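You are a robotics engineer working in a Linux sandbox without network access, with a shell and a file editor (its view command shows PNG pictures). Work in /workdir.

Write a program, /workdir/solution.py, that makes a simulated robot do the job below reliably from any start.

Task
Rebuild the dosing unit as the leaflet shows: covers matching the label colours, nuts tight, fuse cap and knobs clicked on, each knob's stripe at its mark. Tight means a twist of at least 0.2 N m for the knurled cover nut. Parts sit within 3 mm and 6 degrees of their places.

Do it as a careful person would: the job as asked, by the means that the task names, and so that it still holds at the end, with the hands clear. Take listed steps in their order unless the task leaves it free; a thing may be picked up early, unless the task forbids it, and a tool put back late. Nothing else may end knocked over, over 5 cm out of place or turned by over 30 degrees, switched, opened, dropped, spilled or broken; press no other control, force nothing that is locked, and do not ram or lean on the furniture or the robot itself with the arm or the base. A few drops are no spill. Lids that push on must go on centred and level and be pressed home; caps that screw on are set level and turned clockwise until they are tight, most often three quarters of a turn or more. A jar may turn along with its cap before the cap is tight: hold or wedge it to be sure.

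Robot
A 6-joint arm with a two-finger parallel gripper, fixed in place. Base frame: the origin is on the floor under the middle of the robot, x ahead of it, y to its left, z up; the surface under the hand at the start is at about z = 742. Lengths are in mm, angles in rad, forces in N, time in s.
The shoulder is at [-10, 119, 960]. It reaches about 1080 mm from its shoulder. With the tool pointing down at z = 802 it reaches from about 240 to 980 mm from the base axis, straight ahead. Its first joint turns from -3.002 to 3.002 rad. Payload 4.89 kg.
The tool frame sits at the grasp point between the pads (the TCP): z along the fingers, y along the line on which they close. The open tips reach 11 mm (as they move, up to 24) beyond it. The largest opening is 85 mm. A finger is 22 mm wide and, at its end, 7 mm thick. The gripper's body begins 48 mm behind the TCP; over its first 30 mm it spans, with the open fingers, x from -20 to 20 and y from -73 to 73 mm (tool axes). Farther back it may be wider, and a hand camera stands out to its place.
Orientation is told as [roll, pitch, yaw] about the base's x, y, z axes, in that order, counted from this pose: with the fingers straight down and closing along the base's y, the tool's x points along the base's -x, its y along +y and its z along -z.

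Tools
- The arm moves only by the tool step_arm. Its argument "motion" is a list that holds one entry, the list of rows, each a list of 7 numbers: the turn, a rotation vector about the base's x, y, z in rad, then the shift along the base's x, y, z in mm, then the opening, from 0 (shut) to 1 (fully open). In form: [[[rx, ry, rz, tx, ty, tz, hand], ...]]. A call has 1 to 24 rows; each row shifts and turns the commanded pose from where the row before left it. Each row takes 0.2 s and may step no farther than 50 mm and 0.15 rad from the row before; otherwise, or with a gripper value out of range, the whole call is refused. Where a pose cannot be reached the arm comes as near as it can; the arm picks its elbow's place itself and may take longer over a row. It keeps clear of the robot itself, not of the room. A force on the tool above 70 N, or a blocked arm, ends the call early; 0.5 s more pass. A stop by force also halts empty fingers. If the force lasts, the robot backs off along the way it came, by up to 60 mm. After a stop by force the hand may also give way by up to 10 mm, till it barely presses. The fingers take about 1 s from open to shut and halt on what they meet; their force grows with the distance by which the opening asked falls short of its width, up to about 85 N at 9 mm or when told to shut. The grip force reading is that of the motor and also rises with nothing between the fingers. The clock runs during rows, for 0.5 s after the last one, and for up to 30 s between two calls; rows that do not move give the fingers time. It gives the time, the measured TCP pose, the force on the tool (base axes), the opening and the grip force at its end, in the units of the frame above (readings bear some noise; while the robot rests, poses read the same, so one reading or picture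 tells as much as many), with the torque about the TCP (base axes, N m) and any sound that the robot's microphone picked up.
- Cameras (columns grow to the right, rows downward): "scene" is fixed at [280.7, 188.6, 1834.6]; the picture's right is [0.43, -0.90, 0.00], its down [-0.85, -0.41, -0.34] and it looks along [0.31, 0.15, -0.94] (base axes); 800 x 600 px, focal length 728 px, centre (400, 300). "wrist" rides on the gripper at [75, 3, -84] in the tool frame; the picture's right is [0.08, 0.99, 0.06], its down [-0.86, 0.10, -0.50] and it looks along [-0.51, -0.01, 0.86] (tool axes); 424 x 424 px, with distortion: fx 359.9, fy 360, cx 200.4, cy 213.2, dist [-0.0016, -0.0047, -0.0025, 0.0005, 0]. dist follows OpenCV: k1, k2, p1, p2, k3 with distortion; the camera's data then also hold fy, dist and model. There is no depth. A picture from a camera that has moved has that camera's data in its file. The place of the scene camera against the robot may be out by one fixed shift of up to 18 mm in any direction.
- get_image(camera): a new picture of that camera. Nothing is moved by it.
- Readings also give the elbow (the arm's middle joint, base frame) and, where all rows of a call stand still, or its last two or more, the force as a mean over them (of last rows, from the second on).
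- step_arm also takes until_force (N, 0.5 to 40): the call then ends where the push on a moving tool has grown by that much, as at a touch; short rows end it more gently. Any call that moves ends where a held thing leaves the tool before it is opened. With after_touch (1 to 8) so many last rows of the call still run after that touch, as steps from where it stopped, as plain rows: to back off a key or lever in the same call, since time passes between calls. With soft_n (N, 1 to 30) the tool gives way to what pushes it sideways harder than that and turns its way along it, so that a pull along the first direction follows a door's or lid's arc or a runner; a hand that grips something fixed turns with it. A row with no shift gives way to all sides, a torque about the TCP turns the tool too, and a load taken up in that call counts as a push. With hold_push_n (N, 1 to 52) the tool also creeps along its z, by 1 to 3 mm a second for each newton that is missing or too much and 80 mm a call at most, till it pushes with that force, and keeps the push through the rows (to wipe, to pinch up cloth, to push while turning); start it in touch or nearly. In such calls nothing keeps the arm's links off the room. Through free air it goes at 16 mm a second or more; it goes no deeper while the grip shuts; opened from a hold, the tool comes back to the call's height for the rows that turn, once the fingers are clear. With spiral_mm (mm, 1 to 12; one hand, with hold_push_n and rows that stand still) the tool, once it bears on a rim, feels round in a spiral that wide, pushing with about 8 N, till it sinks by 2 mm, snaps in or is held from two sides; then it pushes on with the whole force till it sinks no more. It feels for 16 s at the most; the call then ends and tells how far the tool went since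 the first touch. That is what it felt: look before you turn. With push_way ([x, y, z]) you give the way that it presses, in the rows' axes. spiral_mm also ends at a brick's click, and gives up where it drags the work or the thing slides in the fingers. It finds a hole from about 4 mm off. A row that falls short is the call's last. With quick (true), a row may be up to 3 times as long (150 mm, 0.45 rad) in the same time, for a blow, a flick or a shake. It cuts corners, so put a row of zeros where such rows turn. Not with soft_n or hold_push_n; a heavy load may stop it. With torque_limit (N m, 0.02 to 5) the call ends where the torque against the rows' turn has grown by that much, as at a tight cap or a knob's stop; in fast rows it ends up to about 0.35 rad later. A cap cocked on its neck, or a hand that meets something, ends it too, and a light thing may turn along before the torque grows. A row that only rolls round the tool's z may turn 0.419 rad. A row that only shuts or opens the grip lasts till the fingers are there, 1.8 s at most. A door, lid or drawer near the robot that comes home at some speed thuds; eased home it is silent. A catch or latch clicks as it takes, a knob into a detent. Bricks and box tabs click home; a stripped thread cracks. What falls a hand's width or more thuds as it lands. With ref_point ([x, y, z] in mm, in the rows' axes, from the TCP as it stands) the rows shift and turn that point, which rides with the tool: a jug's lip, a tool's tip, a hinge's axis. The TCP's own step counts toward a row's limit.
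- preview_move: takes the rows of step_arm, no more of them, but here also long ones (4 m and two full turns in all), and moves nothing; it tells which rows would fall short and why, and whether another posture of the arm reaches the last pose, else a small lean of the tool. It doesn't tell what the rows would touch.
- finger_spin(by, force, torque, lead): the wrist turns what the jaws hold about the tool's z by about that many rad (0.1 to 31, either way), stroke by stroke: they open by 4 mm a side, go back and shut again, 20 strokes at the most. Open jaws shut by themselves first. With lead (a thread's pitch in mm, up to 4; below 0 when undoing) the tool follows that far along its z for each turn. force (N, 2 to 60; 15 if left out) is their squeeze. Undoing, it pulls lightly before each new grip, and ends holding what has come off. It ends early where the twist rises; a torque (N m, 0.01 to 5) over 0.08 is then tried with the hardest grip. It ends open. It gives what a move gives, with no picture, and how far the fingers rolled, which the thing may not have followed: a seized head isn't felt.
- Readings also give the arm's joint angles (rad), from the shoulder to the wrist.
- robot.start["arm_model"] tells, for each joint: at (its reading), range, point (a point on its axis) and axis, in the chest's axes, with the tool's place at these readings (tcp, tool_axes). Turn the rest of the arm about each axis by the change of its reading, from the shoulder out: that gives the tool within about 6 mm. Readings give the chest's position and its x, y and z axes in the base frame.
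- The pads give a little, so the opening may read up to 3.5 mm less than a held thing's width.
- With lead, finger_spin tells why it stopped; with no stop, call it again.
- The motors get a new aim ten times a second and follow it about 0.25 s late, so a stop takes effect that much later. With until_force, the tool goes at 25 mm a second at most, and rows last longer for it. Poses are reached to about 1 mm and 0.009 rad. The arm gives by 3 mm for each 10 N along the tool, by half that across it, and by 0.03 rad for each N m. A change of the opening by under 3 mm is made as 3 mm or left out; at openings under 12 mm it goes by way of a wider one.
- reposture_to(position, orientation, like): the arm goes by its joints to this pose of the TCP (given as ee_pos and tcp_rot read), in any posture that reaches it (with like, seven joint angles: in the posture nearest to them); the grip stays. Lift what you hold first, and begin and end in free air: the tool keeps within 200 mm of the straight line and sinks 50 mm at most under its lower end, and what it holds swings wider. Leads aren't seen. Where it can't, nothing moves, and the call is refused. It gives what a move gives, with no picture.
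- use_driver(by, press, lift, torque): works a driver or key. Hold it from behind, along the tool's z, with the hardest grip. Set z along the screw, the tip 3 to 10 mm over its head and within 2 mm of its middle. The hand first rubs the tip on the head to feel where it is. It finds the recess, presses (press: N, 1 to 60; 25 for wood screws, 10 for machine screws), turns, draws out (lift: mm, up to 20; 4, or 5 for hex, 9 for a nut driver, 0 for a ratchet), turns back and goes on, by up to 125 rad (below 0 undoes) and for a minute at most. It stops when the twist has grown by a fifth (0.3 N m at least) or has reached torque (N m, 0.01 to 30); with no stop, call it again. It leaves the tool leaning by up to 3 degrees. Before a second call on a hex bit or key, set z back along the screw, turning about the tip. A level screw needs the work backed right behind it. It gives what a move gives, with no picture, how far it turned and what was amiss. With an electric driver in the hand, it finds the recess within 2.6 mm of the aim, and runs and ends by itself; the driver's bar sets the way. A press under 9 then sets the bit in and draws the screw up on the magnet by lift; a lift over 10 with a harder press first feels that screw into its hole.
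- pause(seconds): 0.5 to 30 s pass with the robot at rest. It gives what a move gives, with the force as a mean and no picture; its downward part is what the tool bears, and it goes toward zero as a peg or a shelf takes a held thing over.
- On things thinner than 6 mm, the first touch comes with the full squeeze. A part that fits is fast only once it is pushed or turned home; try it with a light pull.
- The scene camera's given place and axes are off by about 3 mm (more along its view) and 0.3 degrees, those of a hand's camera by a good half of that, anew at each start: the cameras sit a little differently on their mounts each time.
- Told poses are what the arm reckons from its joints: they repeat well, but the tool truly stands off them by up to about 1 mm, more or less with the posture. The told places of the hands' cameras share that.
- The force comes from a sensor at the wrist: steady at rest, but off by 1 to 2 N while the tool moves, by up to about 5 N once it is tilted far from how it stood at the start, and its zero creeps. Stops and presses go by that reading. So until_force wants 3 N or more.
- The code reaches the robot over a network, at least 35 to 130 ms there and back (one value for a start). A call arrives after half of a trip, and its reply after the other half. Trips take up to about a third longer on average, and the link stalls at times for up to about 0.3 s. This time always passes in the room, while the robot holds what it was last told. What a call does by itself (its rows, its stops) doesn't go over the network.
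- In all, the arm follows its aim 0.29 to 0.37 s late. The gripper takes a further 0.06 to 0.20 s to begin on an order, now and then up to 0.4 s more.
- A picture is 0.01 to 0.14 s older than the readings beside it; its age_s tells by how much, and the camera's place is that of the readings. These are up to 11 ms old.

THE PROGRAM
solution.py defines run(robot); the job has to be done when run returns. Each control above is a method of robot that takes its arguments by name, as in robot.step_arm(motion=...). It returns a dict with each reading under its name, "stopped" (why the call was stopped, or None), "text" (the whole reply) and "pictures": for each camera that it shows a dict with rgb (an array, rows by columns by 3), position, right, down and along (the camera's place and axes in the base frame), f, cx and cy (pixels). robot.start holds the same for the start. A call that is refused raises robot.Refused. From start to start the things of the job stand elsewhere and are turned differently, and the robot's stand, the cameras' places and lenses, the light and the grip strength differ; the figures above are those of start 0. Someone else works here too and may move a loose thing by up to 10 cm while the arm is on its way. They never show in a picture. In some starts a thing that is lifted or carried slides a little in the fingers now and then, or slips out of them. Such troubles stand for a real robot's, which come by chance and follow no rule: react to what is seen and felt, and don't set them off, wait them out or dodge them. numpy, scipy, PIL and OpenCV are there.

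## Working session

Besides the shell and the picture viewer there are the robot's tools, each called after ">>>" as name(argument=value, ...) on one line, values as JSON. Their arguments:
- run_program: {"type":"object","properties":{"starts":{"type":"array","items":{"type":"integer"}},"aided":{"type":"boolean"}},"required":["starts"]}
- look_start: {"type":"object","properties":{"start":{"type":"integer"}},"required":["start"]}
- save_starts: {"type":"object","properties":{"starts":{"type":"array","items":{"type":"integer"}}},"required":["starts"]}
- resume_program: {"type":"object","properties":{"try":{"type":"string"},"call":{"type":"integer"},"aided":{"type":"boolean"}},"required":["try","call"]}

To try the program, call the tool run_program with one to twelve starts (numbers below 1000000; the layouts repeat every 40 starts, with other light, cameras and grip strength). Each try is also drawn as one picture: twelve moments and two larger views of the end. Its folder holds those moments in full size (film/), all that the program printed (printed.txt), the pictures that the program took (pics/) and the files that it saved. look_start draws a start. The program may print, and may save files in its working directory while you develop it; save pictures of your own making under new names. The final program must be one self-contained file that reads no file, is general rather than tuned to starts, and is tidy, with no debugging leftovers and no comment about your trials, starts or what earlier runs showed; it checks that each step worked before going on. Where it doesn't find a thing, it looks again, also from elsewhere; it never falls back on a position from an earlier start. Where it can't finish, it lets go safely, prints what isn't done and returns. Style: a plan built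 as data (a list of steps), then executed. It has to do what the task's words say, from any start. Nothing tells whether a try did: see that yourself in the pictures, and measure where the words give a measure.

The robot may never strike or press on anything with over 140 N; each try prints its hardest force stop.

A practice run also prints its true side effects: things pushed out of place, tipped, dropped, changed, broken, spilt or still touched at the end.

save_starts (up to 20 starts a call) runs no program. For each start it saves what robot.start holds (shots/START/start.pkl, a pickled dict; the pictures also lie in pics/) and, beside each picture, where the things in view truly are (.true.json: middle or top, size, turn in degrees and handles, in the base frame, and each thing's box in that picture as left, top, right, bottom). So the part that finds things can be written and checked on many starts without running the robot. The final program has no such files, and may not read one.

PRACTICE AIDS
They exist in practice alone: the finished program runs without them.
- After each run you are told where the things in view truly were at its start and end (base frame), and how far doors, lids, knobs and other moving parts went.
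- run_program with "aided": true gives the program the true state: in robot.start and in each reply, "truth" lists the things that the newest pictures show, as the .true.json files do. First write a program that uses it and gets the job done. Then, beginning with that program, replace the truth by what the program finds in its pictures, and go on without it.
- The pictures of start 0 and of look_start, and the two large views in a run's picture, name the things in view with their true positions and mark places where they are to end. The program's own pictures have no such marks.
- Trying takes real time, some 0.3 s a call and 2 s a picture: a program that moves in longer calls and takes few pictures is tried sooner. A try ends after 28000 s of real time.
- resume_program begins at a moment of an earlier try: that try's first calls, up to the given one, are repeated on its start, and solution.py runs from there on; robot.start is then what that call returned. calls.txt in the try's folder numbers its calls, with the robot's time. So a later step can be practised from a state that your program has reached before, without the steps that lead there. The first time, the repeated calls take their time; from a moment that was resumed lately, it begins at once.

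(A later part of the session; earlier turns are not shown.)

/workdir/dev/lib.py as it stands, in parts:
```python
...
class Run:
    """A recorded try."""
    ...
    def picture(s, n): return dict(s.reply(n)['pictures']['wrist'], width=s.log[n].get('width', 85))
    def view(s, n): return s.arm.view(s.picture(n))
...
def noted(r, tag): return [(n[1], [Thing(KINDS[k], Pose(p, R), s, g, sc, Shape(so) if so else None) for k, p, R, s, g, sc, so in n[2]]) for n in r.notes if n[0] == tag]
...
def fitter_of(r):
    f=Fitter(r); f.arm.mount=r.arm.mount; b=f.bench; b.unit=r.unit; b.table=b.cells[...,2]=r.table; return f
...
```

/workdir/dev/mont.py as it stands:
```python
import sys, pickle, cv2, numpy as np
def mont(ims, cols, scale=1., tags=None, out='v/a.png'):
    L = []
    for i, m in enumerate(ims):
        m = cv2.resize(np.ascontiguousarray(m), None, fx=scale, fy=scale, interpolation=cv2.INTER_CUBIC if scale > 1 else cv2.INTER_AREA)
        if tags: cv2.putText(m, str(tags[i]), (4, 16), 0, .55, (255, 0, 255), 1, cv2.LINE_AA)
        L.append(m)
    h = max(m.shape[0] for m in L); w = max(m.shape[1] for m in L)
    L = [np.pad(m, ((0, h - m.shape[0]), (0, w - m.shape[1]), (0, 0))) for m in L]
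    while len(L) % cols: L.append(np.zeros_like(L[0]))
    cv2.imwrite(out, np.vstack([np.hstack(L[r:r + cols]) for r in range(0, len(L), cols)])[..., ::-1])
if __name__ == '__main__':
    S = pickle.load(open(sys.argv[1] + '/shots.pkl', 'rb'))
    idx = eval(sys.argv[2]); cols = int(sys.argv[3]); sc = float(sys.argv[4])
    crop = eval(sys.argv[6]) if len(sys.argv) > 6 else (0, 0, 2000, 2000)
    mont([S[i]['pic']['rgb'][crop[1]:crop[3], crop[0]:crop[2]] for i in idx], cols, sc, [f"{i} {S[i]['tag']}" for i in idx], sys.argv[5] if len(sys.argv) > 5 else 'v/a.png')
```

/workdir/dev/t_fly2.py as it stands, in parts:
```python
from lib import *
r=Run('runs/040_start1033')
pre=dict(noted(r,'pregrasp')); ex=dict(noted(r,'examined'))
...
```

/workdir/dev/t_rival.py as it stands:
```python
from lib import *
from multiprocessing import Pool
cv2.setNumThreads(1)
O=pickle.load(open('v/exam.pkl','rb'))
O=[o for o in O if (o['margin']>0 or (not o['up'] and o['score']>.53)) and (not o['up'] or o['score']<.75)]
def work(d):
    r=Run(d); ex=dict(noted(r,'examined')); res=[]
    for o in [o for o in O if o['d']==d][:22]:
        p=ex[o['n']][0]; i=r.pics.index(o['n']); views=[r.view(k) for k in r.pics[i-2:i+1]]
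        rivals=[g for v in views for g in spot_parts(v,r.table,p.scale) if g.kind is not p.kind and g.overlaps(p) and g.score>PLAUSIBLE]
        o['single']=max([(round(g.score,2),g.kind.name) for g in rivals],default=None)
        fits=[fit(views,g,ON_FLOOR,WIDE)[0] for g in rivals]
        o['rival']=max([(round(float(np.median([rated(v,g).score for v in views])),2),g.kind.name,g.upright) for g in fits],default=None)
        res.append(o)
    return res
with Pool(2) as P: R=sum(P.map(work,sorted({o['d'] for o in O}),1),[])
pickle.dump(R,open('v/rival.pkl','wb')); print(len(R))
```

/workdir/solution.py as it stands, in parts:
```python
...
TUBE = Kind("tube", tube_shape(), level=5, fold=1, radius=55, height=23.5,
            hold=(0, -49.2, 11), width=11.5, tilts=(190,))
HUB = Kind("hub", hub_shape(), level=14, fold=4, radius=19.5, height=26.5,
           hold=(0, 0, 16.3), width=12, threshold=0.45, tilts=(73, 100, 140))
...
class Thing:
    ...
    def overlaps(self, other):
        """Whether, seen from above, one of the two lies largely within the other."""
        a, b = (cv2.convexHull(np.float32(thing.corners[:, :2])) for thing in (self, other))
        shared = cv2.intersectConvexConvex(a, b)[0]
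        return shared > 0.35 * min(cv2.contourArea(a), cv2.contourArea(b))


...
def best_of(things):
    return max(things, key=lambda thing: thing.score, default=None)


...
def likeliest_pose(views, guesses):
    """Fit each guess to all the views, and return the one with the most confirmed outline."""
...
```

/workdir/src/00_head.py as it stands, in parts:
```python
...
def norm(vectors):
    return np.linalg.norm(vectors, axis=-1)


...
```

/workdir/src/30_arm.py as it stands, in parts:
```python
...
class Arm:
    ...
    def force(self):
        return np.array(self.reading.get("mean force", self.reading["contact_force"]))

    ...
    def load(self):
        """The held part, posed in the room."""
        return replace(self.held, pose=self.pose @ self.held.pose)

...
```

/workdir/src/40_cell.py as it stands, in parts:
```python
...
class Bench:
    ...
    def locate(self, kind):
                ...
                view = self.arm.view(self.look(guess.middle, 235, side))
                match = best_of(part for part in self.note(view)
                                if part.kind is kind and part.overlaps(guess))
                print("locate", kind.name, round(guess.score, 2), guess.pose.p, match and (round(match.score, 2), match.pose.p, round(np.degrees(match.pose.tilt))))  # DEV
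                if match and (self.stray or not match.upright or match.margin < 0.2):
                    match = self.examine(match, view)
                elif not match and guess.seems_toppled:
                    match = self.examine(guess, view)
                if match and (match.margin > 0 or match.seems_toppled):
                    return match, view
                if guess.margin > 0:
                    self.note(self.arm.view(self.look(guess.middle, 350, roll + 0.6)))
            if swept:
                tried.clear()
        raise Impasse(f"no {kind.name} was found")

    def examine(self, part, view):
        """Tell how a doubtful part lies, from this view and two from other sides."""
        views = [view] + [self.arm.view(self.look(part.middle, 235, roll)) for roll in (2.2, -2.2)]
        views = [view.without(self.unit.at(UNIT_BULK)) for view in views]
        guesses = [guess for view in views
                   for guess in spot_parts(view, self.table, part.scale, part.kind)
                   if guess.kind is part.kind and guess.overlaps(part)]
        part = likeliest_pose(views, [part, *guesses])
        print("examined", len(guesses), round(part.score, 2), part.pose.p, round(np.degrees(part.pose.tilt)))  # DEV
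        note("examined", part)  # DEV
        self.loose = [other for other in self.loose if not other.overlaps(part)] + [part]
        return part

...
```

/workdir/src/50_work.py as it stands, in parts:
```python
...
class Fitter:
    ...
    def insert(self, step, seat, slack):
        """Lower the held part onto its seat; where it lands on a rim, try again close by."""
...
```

```bash
cd /workdir && sed -i 's/for o in \[o for o in O if o\[.d.\]==d\]\[:22\]:/for o in sorted([o for o in O if o["d"]==d],key=lambda o:o["score"])[:16]:/' dev/t_rival.py && grep -n "for o in sorted" dev/t_rival.py && (OMP_NUM_THREADS=1 OPENBLAS_NUM_THREADS=1 nohup python3 dev/t_rival.py > v/rival.txt 2>&1 &) ; sed -n 213,490p src/50_work.py
```

```text
8:    for o in sorted([o for o in O if o["d"]==d],key=lambda o:o["score"])[:16]:
    def take(self, step):
        """Pick up a part for the step in a way that lets it go onto its seat."""
        for _ in range(5):
            part, view = self.bench.locate(step.kind)
            grasp = part.upright and self.choose_grasp(part, view, grasps(part), self.seats(step))
            if grasp:
                return self.pick(part, view, grasp)
            self.restand(part)
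        raise Setback(f"the {step.kind.name} could not be stood up within reach")

    def measure_load(self, view):
        """Find the held part in the picture.

        A shift towards the camera looks much like a slide out of the fingers; a small one is
        taken for the former, a large one for the latter.
        """
        load, frame = self.arm.load, view.tool.R
        spin, yaws = (0.1, (0, -0.07, 0.07)) if load.kind.fold in (1, 2) else (0.0, (0,))
        sliding = freedom((0.1, 1, 5), (0, 0, spin), frame=frame)
        fits = [fit([view], load.moved(-drop * UP, yaw), sliding, (6, 4, 3, 2))[0]
                for drop, yaw in product((0, -3, 3, 6, 9, 12), yaws)]
        found = max(fits, key=lambda part: part.score - 0.01 * norm(part.pose.p - load.pose.p))
        print("slide fits", [(round(h.score, 2), round((load.pose.p - h.pose.p)[2], 1)) for h in fits[::len(yaws)]])  # DEV
        if abs(found.pose.p[2] - load.pose.p[2]) < 2:
            found = replace(found, pose=found.pose.raised_to(load.pose.p[2]))
        found = fit([view], found, freedom((2, 1, 0), (0, 0, spin), frame=frame), (5, 4, 3, 2))[0]
        if found.kind is KNOB:
            found = with_stripe_found(view, found)
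        print("held", round(found.score, 2), (found.pose.p - load.pose.p) @ frame, np.degrees(wrap(found.pose.yaw - load.pose.yaw)).round(1))  # DEV
        if found.score > 0.35:
            self.arm.held = replace(found, pose=view.tool.inverse() @ found.pose)

    def line_up(self, step):
        """Hover over the seat, measure it and the held part, and turn the part to match it."""
        arm, bench = self.arm, self.bench
        hover = UP * (step.joint.rim + 16)
        for _ in range(3):
            best = self.choose_goal(self.seats(step))
            bench.fly(arm.carrying_to(self.seats(step)[best].shifted(hover)))
            view = arm.view()
            self.measure_load(view)
            unit = fit([arm.past_load(view)], bench.unit, freedom((3, 3, 0), (0, 0, 0.01)),
                       (10, 8, 6, 4, 3, 2))[0]
            print("unit", round(unit.score, 2), unit.at(step.seat.p) - self.seat(step).p, np.degrees(wrap(unit.pose.yaw - bench.unit.pose.yaw)).round(2))  # DEV
            note("hover", arm.load, unit)  # DEV
            if unit.score > 0.37:
                bench.unit = unit
                seat = self.seats(step)[best]
                skew = abs(wrap(seat.yaw - arm.load.pose.yaw))
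                if step.kind.fold and skew * step.kind.radius > 0.4:
                    arm.travel(arm.carrying_to(seat.shifted(hover)), rest=2)
                return seat
            bench.find_unit()
        raise Setback("the seat could not be made out")

    def insert(self, step, seat, slack):
        """Lower the held part onto its seat; where it lands on a rim, try again close by."""
        arm, joint, scale = self.arm, step.joint, self.bench.unit.scale
        arm.sounds = ""
        tries = [*product(NEAR_STEPS, [0]), *product([0 * UP], joint.twists),
                 *product(FAR_STEPS, [0])]
        entry = seat.p[2] + joint.inside * scale + slack
        gap, twisted = joint.rim * scale + 1, 0
        for aside, twist in tries:
            aim = Pose(seat.p + aside + UP * (gap + 4), yawed(twist) @ seat.R)
            rise = UP * (aim.p - arm.load.pose.p)
            if twist != twisted:
                arm.travel(arm.pose.shifted(rise), arm.carrying_to(aim), pace=3, rest=2)
                rise, twisted = 0 * UP, twist
            arm.shift(rise, aim.p - arm.load.pose.p, pace=4, rest=1)
            self.check_load()
            trim = aim.p - UP - arm.load.pose.p
            arm.shift(trim, trim - UP * (gap + 11), pace=2.5, until_force=joint.push)
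            if joint.spiral and arm.load.pose.p[2] > entry:
                arm.move(rest=8, hold_push_n=20, spiral_mm=joint.spiral)
            self.check_load()
            print("touch at", arm.load.pose.p - seat.p, np.degrees(wrap(arm.load.pose.yaw - seat.yaw)).round(1), arm.force)  # DEV
            if arm.load.pose.p[2] < entry:
                return
            gap = arm.load.pose.p[2] - seat.p[2]
        raise Setback(f"the {step.kind.name} did not go in")

    def check_load(self):
        if self.arm.width < 4:
            raise Setback(f"the {self.arm.held.kind.name} slipped out of the fingers")

    def excess(self, step):
        """How far the finger tips are from the top of the seated part."""
        top = np.multiply([*step.kind.hold[:2], step.kind.height], self.bench.unit.scale)
        return self.arm.tips - self.seat(step)(top)

    def feel_top(self, step):
        """Touch the seated part with the shut finger tips; return how much too high it stands."""
        arm = self.arm
        if arm.opening:
            arm.grip(0)
        else:
            arm.ease_off()
            arm.shift(4 * UP, pace=4)
        offset = self.excess(step)
        arm.shift(-at_height(offset, 0), -offset - 9 * UP, pace=3, until_force=10)
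        excess = self.excess(step)[2]
        self.placed.pose.p[2] = self.seat(step).p[2] + max(excess, 0)
        print("top at", round(excess, 1), arm.sounds)  # DEV
        return excess

    def check_height(self, step):
        excess = self.feel_top(step)
        if abs(excess) > HEIGHT_TOLERANCE:
            raise Setback(f"the {step.kind.name} stands {excess:.0f} mm off its height")

    def press(self, forces, done):
        """Press on with each of the forces in turn, until `done()` holds."""
        arm = self.arm
        for force in forces:
            if done():
                break
            if force <= 52:
                arm.move(rest=8, hold_push_n=force)
            else:
                arm.shift(-UP * np.clip(0.4 * (force - arm.force[2]), 0, 5), pace=1.5, rest=3)
            print("pressed", force, arm.force, arm.tips, arm.sounds)  # DEV

    def take_back(self):
        """Grip the part on its seat again, as it was held before."""
        arm, (part, width) = self.arm, self.last_hold
        tool = self.placed.pose @ part.pose.inverse()
        above = tool.shifted(35 * UP)
        arm.travel(arm.pose.raised_to(above.p[2]), pace=10)
        arm.travel(above, opening=width + 12, rest=4)
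        arm.shift(tool.p - arm.pose.p, pace=4, until_force=8)
        arm.grip(0)
        arm.held = part

    def is_fast(self):
        """Whether the held part resists a light pull."""
        return not self.arm.shift(8 * UP, pace=1.5, until_force=5) and self.arm.width > 4

    def lay(self, step):
        """Press the part home if it stands proud."""
        if abs(self.feel_top(step)) > HEIGHT_TOLERANCE / 2:
            self.press(step.joint.presses, lambda: self.excess(step)[2] < 0.3)
            self.check_height(step)

    def click(self, step):
        """Press the part until it is heard to snap on, or else is felt to be fast."""
        arm = self.arm
        if not -HEIGHT_TOLERANCE < self.feel_top(step) < step.joint.inside:
            raise Setback(f"the {step.kind.name} does not sit on its seat")
        self.press(step.joint.presses, lambda: "snap" in arm.sounds)
        self.check_height(step)
        if "snap" not in arm.sounds:
            self.take_back()
            if not self.is_fast():
                raise Setback(f"the {step.kind.name} did not click on")
            self.let_go()

    def tighten(self):
        """Edge the snug nut on until it has twice been read to hold an ample torque.

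        The hand bears down meanwhile, so that the unit does not turn along. Returns whether
        the nut is tight.
        """
        arm, zero, highest = self.arm, self.arm.twist, [0.0, 0.0]
        arm.travel(arm.pose.nudged([0, 0, 0, 0, 0, 1]), rest=2)
        arm.grip(0)
        arm.move(rest=5, hold_push_n=HOLD_DOWN)
        seen = [round(arm.twist - zero, 2)]  # DEV
        for _ in range(20):
            arm.move(arm.pose.nudged([0, 0, 0, 0, 0, -0.05]), hold_push_n=HOLD_DOWN)
            highest = sorted([*highest, arm.twist - zero])[1:]
            seen.append(round(arm.twist - zero, 2))  # DEV
            if min(highest) > AMPLE_TORQUE:
                break
        arm.ease_off()
        print("TWISTS", seen, "eased", round(arm.twist - zero, 2), arm.sounds)  # DEV
        arm.grip(arm.width + PLAY)
        print(f"The nut holds {min(highest):.2f} N m.")
        return min(highest) > TIGHT_TORQUE

    def screw(self, step):
        """Run the nut down its stud and tighten it."""
        arm = self.arm
        for _ in range(8):
            start = tool_pose(self.seat(step).p + UP * (5 + tip_reach(NUT.width)),
                              yaw_and_lean(arm.pose)[0])
            arm.travel(start.shifted(16 * UP), opening=NUT.width + 10, pace=10, rest=1)
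            arm.travel(arm.pose.shifted(start.p - arm.pose.p), pace=4, until_force=8)
            if DEV_SKIP_SPIN(step): arm.travel(arm.pose.shifted(30 * UP)); return  # DEV
            stop = arm.spin(by=24, force=30, torque=SNUG_TORQUE, lead=THREAD_PITCH)
            print("spun", self.seat(step).inverse()(arm.pose([0, 0, tip_reach(21)])))  # DEV
            if "rose to the torque" in stop and self.tighten():
                arm.travel(arm.pose.shifted(20 * UP), pace=10)
                return self.check_height(step)
            if "nothing" in stop:
                raise Setback("the nut is not on its stud")
        raise Setback("the nut did not come tight")

    def aim_stripe(self, step):
        """Look at the knob, and turn it until its stripe points at the mark."""
        arm, seat = self.arm, self.seat(step)
        knob = Thing(KNOB, seat, self.bench.unit.scale)
        for _ in range(6):
            arm.travel(arm.pose.shifted(15 * UP))
            arm.travel(arm.pose.raised_to(seat.p[2] + 80), opening=FULLY_OPEN, rest=5)
            view = arm.view()
            seen = best_of(fit([view], knob.moved(yaw=yaw), freedom((3, 3, 0), (0, 0, 0.1)),
                               (8, 6, 4, 3, 2))[0] for yaw in all_turns(1, 15))
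            error = wrap(with_stripe_found(view, seen).pose.yaw - seat.yaw)
            print("check", round(seen.score, 2), seen.pose.p - seat.p, np.degrees(error).round(1))  # DEV
            note("check", seen)  # DEV
            if seen.score < PLAUSIBLE:
                raise Setback("the knob's stripe could not be made out")
            if abs(error) < STRIPE_TOLERANCE:
                return
            self.take_back()
            twist = Pose(seen.pose.p, yawed(-np.clip(error, -0.8, 0.8))) @ Pose(-seen.pose.p)
            arm.travel(twist @ arm.pose, rest=2, torque_limit=0.25)
            self.let_go()
        raise Setback("the knob's stripe does not stay at its mark")

    def recover(self):
        """After a setback, lift the part off, unless it is gone or is fast on its seat."""
        arm, bench = self.arm, self.bench
        arm.ease_off()
        if self.placed and not arm.held:
            self.take_back()
        elif arm.held:
            arm.grip(0)
        if self.placed and self.is_fast():
            return self.let_go()
        if arm.held and arm.width < 4:
            print("LOST at", arm.load.pose.p)  # DEV
            bench.expect(arm.held, Pose(at_height(arm.tips, bench.table)))
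            bench.forget(arm.tips, 400)
            bench.lost.add(arm.held.kind)
            arm.held = None
        self.placed = None
        arm.move(arm.within_reach(arm.pose.shifted(40 * UP)), pace=10)

    def perform(self, step):
        """Fetch the part, set it on its seat and fasten it, trying again after setbacks."""
        print("=====", step.kind.name, step.seat.p)  # DEV
        arm, bench, misfits = self.arm, self.bench, 0
        for attempt in range(ATTEMPTS):
            try:
                if attempt:
                    self.recover()
                if arm.held and misfits in (2, 4):
                    self.set_down(bench.free_spot(arm.load))
                if not (arm.held or self.placed):
                    self.take(step)
                if not self.placed:
                    seat, misfits = self.line_up(step), misfits + 1
                    self.insert(step, seat, slack=0.8 if misfits > 1 else 0.0)
                    self.placed = arm.load
                    self.let_go()
                for action in step.joint.actions:
                    action(self, step)
                self.placed = None
                return bench.add_to_unit(step.kind, step.seat)
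            except SETBACKS as setback:
                print(f"{step.name}: {setback}")
                print(f"SETBACK {setback}", "" if isinstance(setback, Setback) else _tb.format_exc())  # DEV
        raise Impasse(f"the {step.name} could not be fitted")

    def withdraw(self):
        """Put down whatever is still held, and take the hand clear."""
        arm, bench = self.arm, self.bench
        try:
            arm.ease_off()
            if arm.held and self.is_fast():
                self.let_go()
            elif arm.held and arm.width > 4:
                self.set_down(bench.free_spot(arm.load))
            bench.fly(bench.home, FULLY_OPEN)
        except SETBACKS as setback:
            print(f"The hand could not be withdrawn: {setback}.")
```

```bash
cd /workdir && cat dev/drop.py dev/only_fuse.py src/60_plan.py; for i in $(seq 55); do pgrep -f t_rival.py >/dev/null || break; [ -s v/rival.txt ] && break; sleep 10; done; cat v/rival.txt
```

```text
import traceback as _tb2
_D = dict(step=None, done=True, rng=None, lost=False)
_perform = Fitter.perform
def _perform2(self, step):
    if _D['rng'] is None: _D['rng'] = np.random.default_rng(int(self.bench.table * 1000))
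    _D.update(step=step, done=_D['rng'].random() > 0.75, lost=False)
    try: _perform(self, step)
    except (Setback, Impasse) as s:
        print('FAILED', s); self.placed = None
        if self.arm.held: self.withdraw()
Fitter.perform = _perform2
_locate = Bench.locate
def _locate2(self, kind):
    if _D['lost']: raise Setback('given up')
    try: return _locate(self, kind)
    except (Setback, Impasse) as s:
        _D['lost'] = 'was found' in str(s); raise
Bench.locate = _locate2
_call = Arm.call
def call(self, control, **kw):
    who = [f.name for f in _tb2.extract_stack()]
    if not _D['done'] and self.held and 'line_up' in who and 'fly' in who and len(kw['motion'][0]) > 5:
        rows = kw['motion'][0]; k = int(_D['rng'].integers(1, min(len(rows) - 3, 6))); _D['done'] = True
        _call(self, control, motion=[rows[:k] + [r[:6] + [(self.width + 10) / 85] for r in rows[k:k + 3]]])
        self.reading = dict(self.reading, stopped=f'DROP {k}/{len(rows)}')
    else: _call(self, control, **kw)
Arm.call = call
_restand = Fitter.restand
def restand(self, part): _D['restood'] = _D['step']; _restand(self, part)
Fitter.restand = restand
def DEV_SKIP_SPIN(step): return _D.get('restood') is not step
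_make_plan = make_plan
def make_plan(c): return [s for s in _make_plan(c) if s.kind is FUSE]
# ------------------------------------------------------------------------------------ plan

@dataclass(frozen=True)
class Joint:
    """How a part goes onto its seat."""
    rim: float              # this far above its seat, a part that is set off centre comes to a stop
    inside: float           # from this far above its seat on, it is guided and can be let go
    actions: tuple = (Fitter.lay,)  # what is done with it after that
    push: float = 12        # the force with which it is set in while held
    presses: tuple = (25,)  # and those with which it is then pressed home
    twists: tuple = ()      # turns to try if it does not go in
    spiral: float = 0       # how far to feel around for a narrow hole


PUSH_FIT = (25, 40, 52, 52, 58, 62)
IN_TRACK = Joint(16, 6.5)
ON_SHAFT = Joint(12, 7.5, twists=tuple(0.09 * k * way for k in range(1, 9) for way in (1, -1)))
OVER_STUDS = Joint(16, 9)
THREAD = Joint(11, 8.1, (Fitter.screw,), push=10)
IN_HOLDER = Joint(23, 20.3, push=8, presses=PUSH_FIT, spiral=2.5)
CAP_CATCH = Joint(25, 6, (Fitter.click,), presses=PUSH_FIT)
KNOB_CATCH = Joint(10, 6, (Fitter.click, Fitter.aim_stripe), presses=PUSH_FIT)


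@dataclass(frozen=True)
class Step:
    name: str
    kind: Kind
    seat: Pose          # in the unit's frame
    joint: Joint


def make_plan(colours):
    """The leaflet's steps, given the label colour of each pump."""
    pumps = list(zip(("left pump", "middle pump", "right pump"), BAYS))
    return [
        *(Step(f"tube of the {pump}", TUBE, Pose([x, PUMP_Y, 0]), IN_TRACK) for pump, x in pumps),
        *(Step(f"hub of the {pump}", HUB, Pose([x, PUMP_Y, 0]), ON_SHAFT) for pump, x in pumps),
        *(Step(f"{colour} cover of the {pump}", COVERS[colour],
               Pose([x, PUMP_Y, 16], yawed(STUD_ANGLE)), OVER_STUDS)
          for (pump, x), colour in zip(pumps, colours)),
        *(Step(f"{stud} nut of the {pump}", NUT, Pose([*stud_place(x, side), 21]), THREAD)
          for pump, x in pumps for stud, side in (("rear", -1), ("front", 1))),
        Step("fuse", FUSE, Pose([HOLDER_X, KNOB_Y, 0]), IN_HOLDER),
        Step("fuse cap", CAP, Pose([HOLDER_X, KNOB_Y, 13.5]), CAP_CATCH),
        *(Step(f"knob of the {pump}", KNOB, Pose([x, KNOB_Y, 0]), KNOB_CATCH) for pump, x in pumps),
    ]


def label_colours(views, unit):
    """The colour of each bay's label."""
    spots = np.array([[x, LABEL_Y + y, 0] for x in range(-30, 31, 2) for y in (-5, 0, 5)])
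    labels = [np.vstack([view.colours(points)[view.shows(points)] for view in views])
              for points in (unit.at(spots + [bay, 0, 0]) for bay in BAYS)]
    return max(permutations(COVERS), key=lambda colours: sum(
        may_be(seen, [PAINT_NAMES.index(colour)]).mean() for seen, colour in zip(labels, colours)))


def run(robot):
    fitter = Fitter(robot)
    plan = []
    try:
        views = fitter.bench.survey()
        plan = make_plan(label_colours(views, fitter.bench.unit))
        while plan:
            fitter.perform(plan[0])
            del plan[0]
        print("The dosing unit is rebuilt.")
        print("ALL DONE")  # DEV
    except (Impasse, *SETBACKS) as setback:
        print(f"Stopped, as {setback}.")
        print("Not done:", ", ".join(step.name for step in plan) or "the whole job")
        print("FAILED", setback)  # DEV
    if fitter.bench.unit and not fitter.arm.held: fitter.bench.look(fitter.bench.unit.pose.p, 330, pitch=0.3)  # DEV
    fitter.withdraw()
```

```bash
cd /workdir && for i in $(seq 55); do [ -s v/rival.txt ] && break; sleep 10; done; cat v/rival.txt; ps aux | grep t_rival | grep -v grep | awk '{print $2,$3,$10}'
```

```text
160
```

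```bash
cd /workdir && python3 - <<'E'
import pickle,numpy as np,sys
sys.path.insert(0,'dev')
from mont import mont
O=pickle.load(open('/workdir/v/rival.pkl','rb'))
v=[o for o in O if o['rival']]
v.sort(key=lambda o:max(o['rated'])-o['single'][0])
for o in v[:25]: print(o['d'][5:],o['n'],o['kind'],'up' if o['up'] else 'top',round(max(o['rated']),2),round(np.median(o['rated']),2),'T' if o['same']<8 else '?',o['single'],o['rival'])
print(len(v))
v=v[:20]
mont([o['im'] for o in v],5,1,[f"{o['kind']} {o['d'][5:8]}:{o['d'][-2:]}:{o['n']} {'T' if o['same']<8 else ''}" for o in v])
E
```

```text
040_start1033 749 nut top 0.52 0.46 ? (np.float64(0.92), 'fuse') (0.85, 'fuse', np.False_)
040_start1033 730 nut top 0.52 0.5 ? (np.float64(0.88), 'fuse') (0.46, 'fuse', np.False_)
040_start1033 721 nut top 0.51 0.5 ? (np.float64(0.86), 'fuse') (0.47, 'fuse', np.False_)
040_start1033 659 nut top 0.48 0.29 ? (np.float64(0.81), 'fuse') (0.75, 'fuse', np.True_)
040_start1033 668 nut top 0.5 0.18 ? (np.float64(0.83), 'fuse') (0.78, 'fuse', np.True_)
040_start1033 511 nut top 0.51 0.19 ? (np.float64(0.81), 'fuse') (0.71, 'fuse', np.True_)
040_start1017 759 nut top 0.52 0.46 T (np.float64(0.61), 'fuse') (0.43, 'knob', np.True_)
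040_start1017 855 nut top 0.54 0.49 T (np.float64(0.59), 'fuse') (0.43, 'knob', np.True_)
040_start1033 1686 knob up 0.64 0.64 ? (np.float64(0.69), 'nut') (0.45, 'nut', np.True_)
040_start1017 872 nut top 0.51 0.45 T (np.float64(0.56), 'fuse') (0.43, 'knob', np.True_)
040_start1033 1709 knob up 0.67 0.62 ? (np.float64(0.69), 'nut') (0.46, 'nut', np.True_)
020_start1021 715 nut top 0.53 0.51 ? (np.float64(0.55), 'fuse') (0.33, 'fuse', np.True_)
020_start1019 2133 nut top 0.55 0.55 ? (np.float64(0.57), 'fuse') (0.17, 'fuse', np.True_)
020_start1019 870 nut top 0.53 0.53 ? (np.float64(0.55), 'fuse') (0.23, 'fuse', np.True_)
024_start1035 315 nut top 0.62 0.62 ? (np.float64(0.63), 'fuse') (0.22, 'fuse', np.True_)
020_start1019 1108 nut top 0.53 0.53 ? (np.float64(0.53), 'fuse') (0.23, 'fuse', np.True_)
020_start1019 1346 nut top 0.55 0.55 ? (np.float64(0.55), 'fuse') (0.24, 'fuse', np.True_)
040_start1033 783 nut top 0.54 0.37 T (np.float64(0.54), 'fuse') (0.37, 'knob', np.True_)
040_start1017 710 nut top 0.58 0.56 T (np.float64(0.56), 'fuse') (0.3, 'fuse', np.True_)
020_start1019 2273 nut top 0.53 0.53 ? (np.float64(0.5), 'fuse') (0.18, 'fuse', np.True_)
040_start1017 768 nut top 0.53 0.51 T (np.float64(0.5), 'fuse') (0.31, 'fuse', np.True_)
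036_start277 68 fuse top 0.57 0.55 T (np.float64(0.53), 'fuse cap') (0.32, 'fuse cap', np.True_)
040_start1033 1387 fuse cap top 0.5 0.41 ? (np.float64(0.46), 'knob') (0.28, 'knob', np.True_)
022_start1030 614 nut top 0.53 0.53 T (np.float64(0.48), 'fuse') (0.27, 'fuse', np.True_)
022_start1030 354 nut top 0.53 0.53 T (np.float64(0.48), 'fuse') (0.28, 'fuse', np.True_)
76
```

View /workdir/v/a.png

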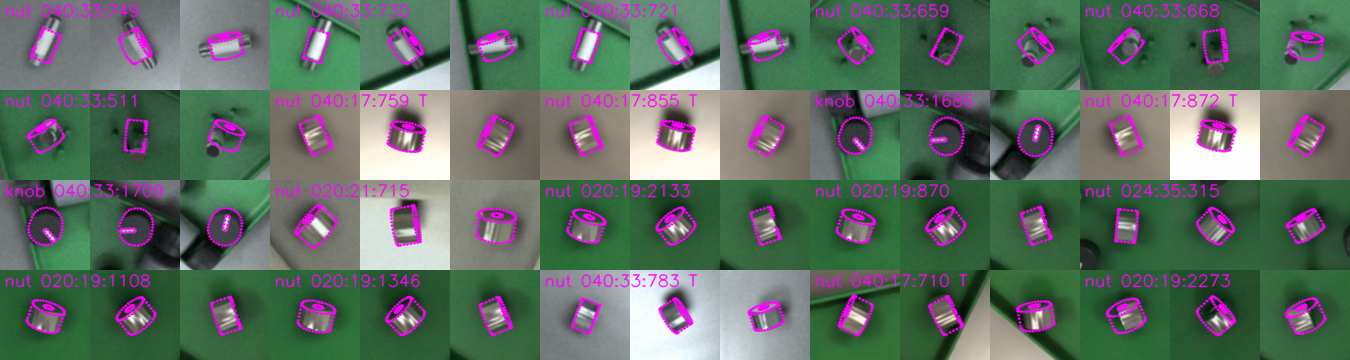

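```bash
cd /workdir && cat > dev/t_w.py <<'E'
from lib import *
r=Run('runs/040_start1033')
for n in range(670,681):
    R=r.log[n]['reply']
    if 'moment' in R: print(n,r.log[n]['who'],R['contact_force'],R.get('mean force'),R['moment'],R['width'])
# pairs of readings at rest with the same orientation, free air
D=[];F=[]
for d in sorted(glob.glob('runs/0[34]*/log.pkl')):
    r=Run(d[:-8]); L=[e for e in r.log[1:] if 'moment' in e['reply']]
    for a,b in zip(L,L[1:]):
        if a['who']==['pick','fly'] and b['who'][-1]=='pick' and norm(np.subtract(a['reply']['tcp_rot'],b['reply']['tcp_rot']))<.06:
            D.append(norm(np.subtract(a['reply']['moment'],b['reply']['moment']))); F.append(a['reply']['contact_force'][2]-b['reply']['contact_force'][2])
print(len(D),np.percentile(D,[50,90,99,100]),np.percentile(F,[0,1,50,99,100]))
E
python3 dev/t_w.py
```

```text
670 ['pick', 'fly'] [0.4, -1.4, 1.1] None [0.17, -0.07, -0.09] 49.9
671 ['pick', 'fly'] [0.5, -2.0, 1.6] None [0.27, -0.1, -0.16] 49.9
673 ['restand', 'pick'] [1.3, -1.0, 1.2] [1.04, -1.07, 1.21] [0.17, 0.0, -0.16] 30.1
674 ['restand', 'pick'] [0.5, -1.1, 1.1] None [0.17, -0.06, -0.08] 30.1
675 ['pick', 'grip'] [0.5, -0.7, 1.8] [0.62, -0.86, 1.49] [0.23, -0.01, -0.17] 17.6
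676 ['set_down', 'fly'] [-0.9, -0.3, -2.9] None [0.16, 0.13, -0.08] 5.1
677 ['set_down', 'fly'] [-0.2, -0.7, -0.9] None [0.16, 0.0, -0.03] 0.0
678 ['recover', 'grip'] [-0.1, -0.6, -0.6] [-0.09, -0.41, -0.71] [0.13, 0.01, -0.02] 0.0
679 ['perform', 'recover'] [-1.1, -0.3, -0.8] None [0.09, -0.1, -0.14] 0.0
680 ['look', 'fly'] [-0.3, -0.4, -1.0] None [0.12, -0.03, -0.07] 0.0
278 [0.07 0.14 0.2  0.27] [-1.5  -0.95  0.1   1.02  1.1 ]
```

```bash
cd /workdir && python3 - <<'E'
p='src/40_cell.py'; s=open(p).read()
def sub(a,b):
    global s
    assert s.count(a)==1,a
    s=s.replace(a,b)
sub('''                if match and (match.margin > 0 or match.seems_toppled):''','''                if match and match.kind is kind and (match.margin > 0 or match.seems_toppled):''')
sub('''        """Tell how a doubtful part lies, from this view and two from other sides."""''','''        """Tell what a doubtful part is and how it lies, from this view and two other sides."""''')
sub('''                   if guess.kind is part.kind and guess.overlaps(part)]
        part = likeliest_pose(views, [part, *guesses])
''','''                   if guess.overlaps(part)]
        part = likeliest_pose(views, [part, *(one for one in guesses if one.kind is part.kind)])
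        rival = best_of(guess for guess in guesses if guess.kind is not part.kind)
        if rival and not part.upright and rival.score > part.score + 0.2:
            part = rival
''')
sub('''print("examined", len(guesses),''','''print("examined", part.kind.name, len(guesses),''')
open(p,'w').write(s)
E
cat > dev/t_fix.py <<'E'
from lib import *
for d,ns in (('runs/040_start1033',(511,659,668,721,730,749,783)),('runs/040_start1017',(759,855,872,1055))):
    r=Run(d); ex=dict(noted(r,'examined')); f=fitter_of(r); b=f.bench
    for n in ns:
        i=r.pics.index(n); pics=iter([r.picture(k) for k in r.pics[i-1:i+1]]); b.look=lambda *a: next(pics)
        print(d[-4:],n,end=' '); b.examine(ex[n][0],r.view(r.pics[i-2]))
E
python3 dev/t_fix.py
cat > dev/only_small.py <<'E'
_make_plan = make_plan
def make_plan(c): return [s for s in _make_plan(c) if s.kind not in (TUBE, HUB)]
E
./build.sh; awk 'length>100' solution.py | wc -l; grep -c DEV solution.py; cat build.sh
```

```text
1033 511 examined fuse 9 0.81 [556.62  -4.84 749.26] 0
1033 659 examined fuse 12 0.81 [557.26  -4.67 749.26] 0
1033 668 examined fuse 10 0.83 [556.6   -4.97 749.26] 0
1033 721 examined fuse 18 0.86 [373.8  294.2  754.12] 90
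1033 730 examined fuse 17 0.88 [374.06 293.95 754.12] 90
1033 749 examined fuse 14 0.92 [590.16 114.25 750.12] 90
1033 783 examined nut 21 0.55 [295.65 212.08 755.64] 90
1017 759 examined nut 24 0.52 [503.99 142.71 741.46] 90
1017 855 examined nut 23 0.54 [503.58 142.84 739.17] 88
1017 872 examined nut 22 0.5 [495.14 151.97 741.46] 90
1017 1055 examined fuse cap 18 0.53 [ 693.18 -452.02  744.22] 90
0
0
#!/bin/bash
# build.sh [extra files...]: join src/*.py and the extras into solution.py; with no extras, lines marked DEV are dropped
cd /workdir; python3 - "$@" <<'PY'
import glob, sys
s='\n\n\n'.join(open(f).read().strip('\n') for f in sorted(glob.glob('src/*.py'))+sys.argv[1:])+'\n'
if len(sys.argv)==1: s=''.join(l for l in s.splitlines(True) if '# DEV' not in l)
open('solution.py','w').write(s)
PY
python3 -m py_compile solution.py
```

```bash
cd /workdir && cp solution.py old/solution_042.py && cp -r src old/src8 && diff old/solution_034.py solution.py | grep -c '^[<>]'
```

```text
37
```

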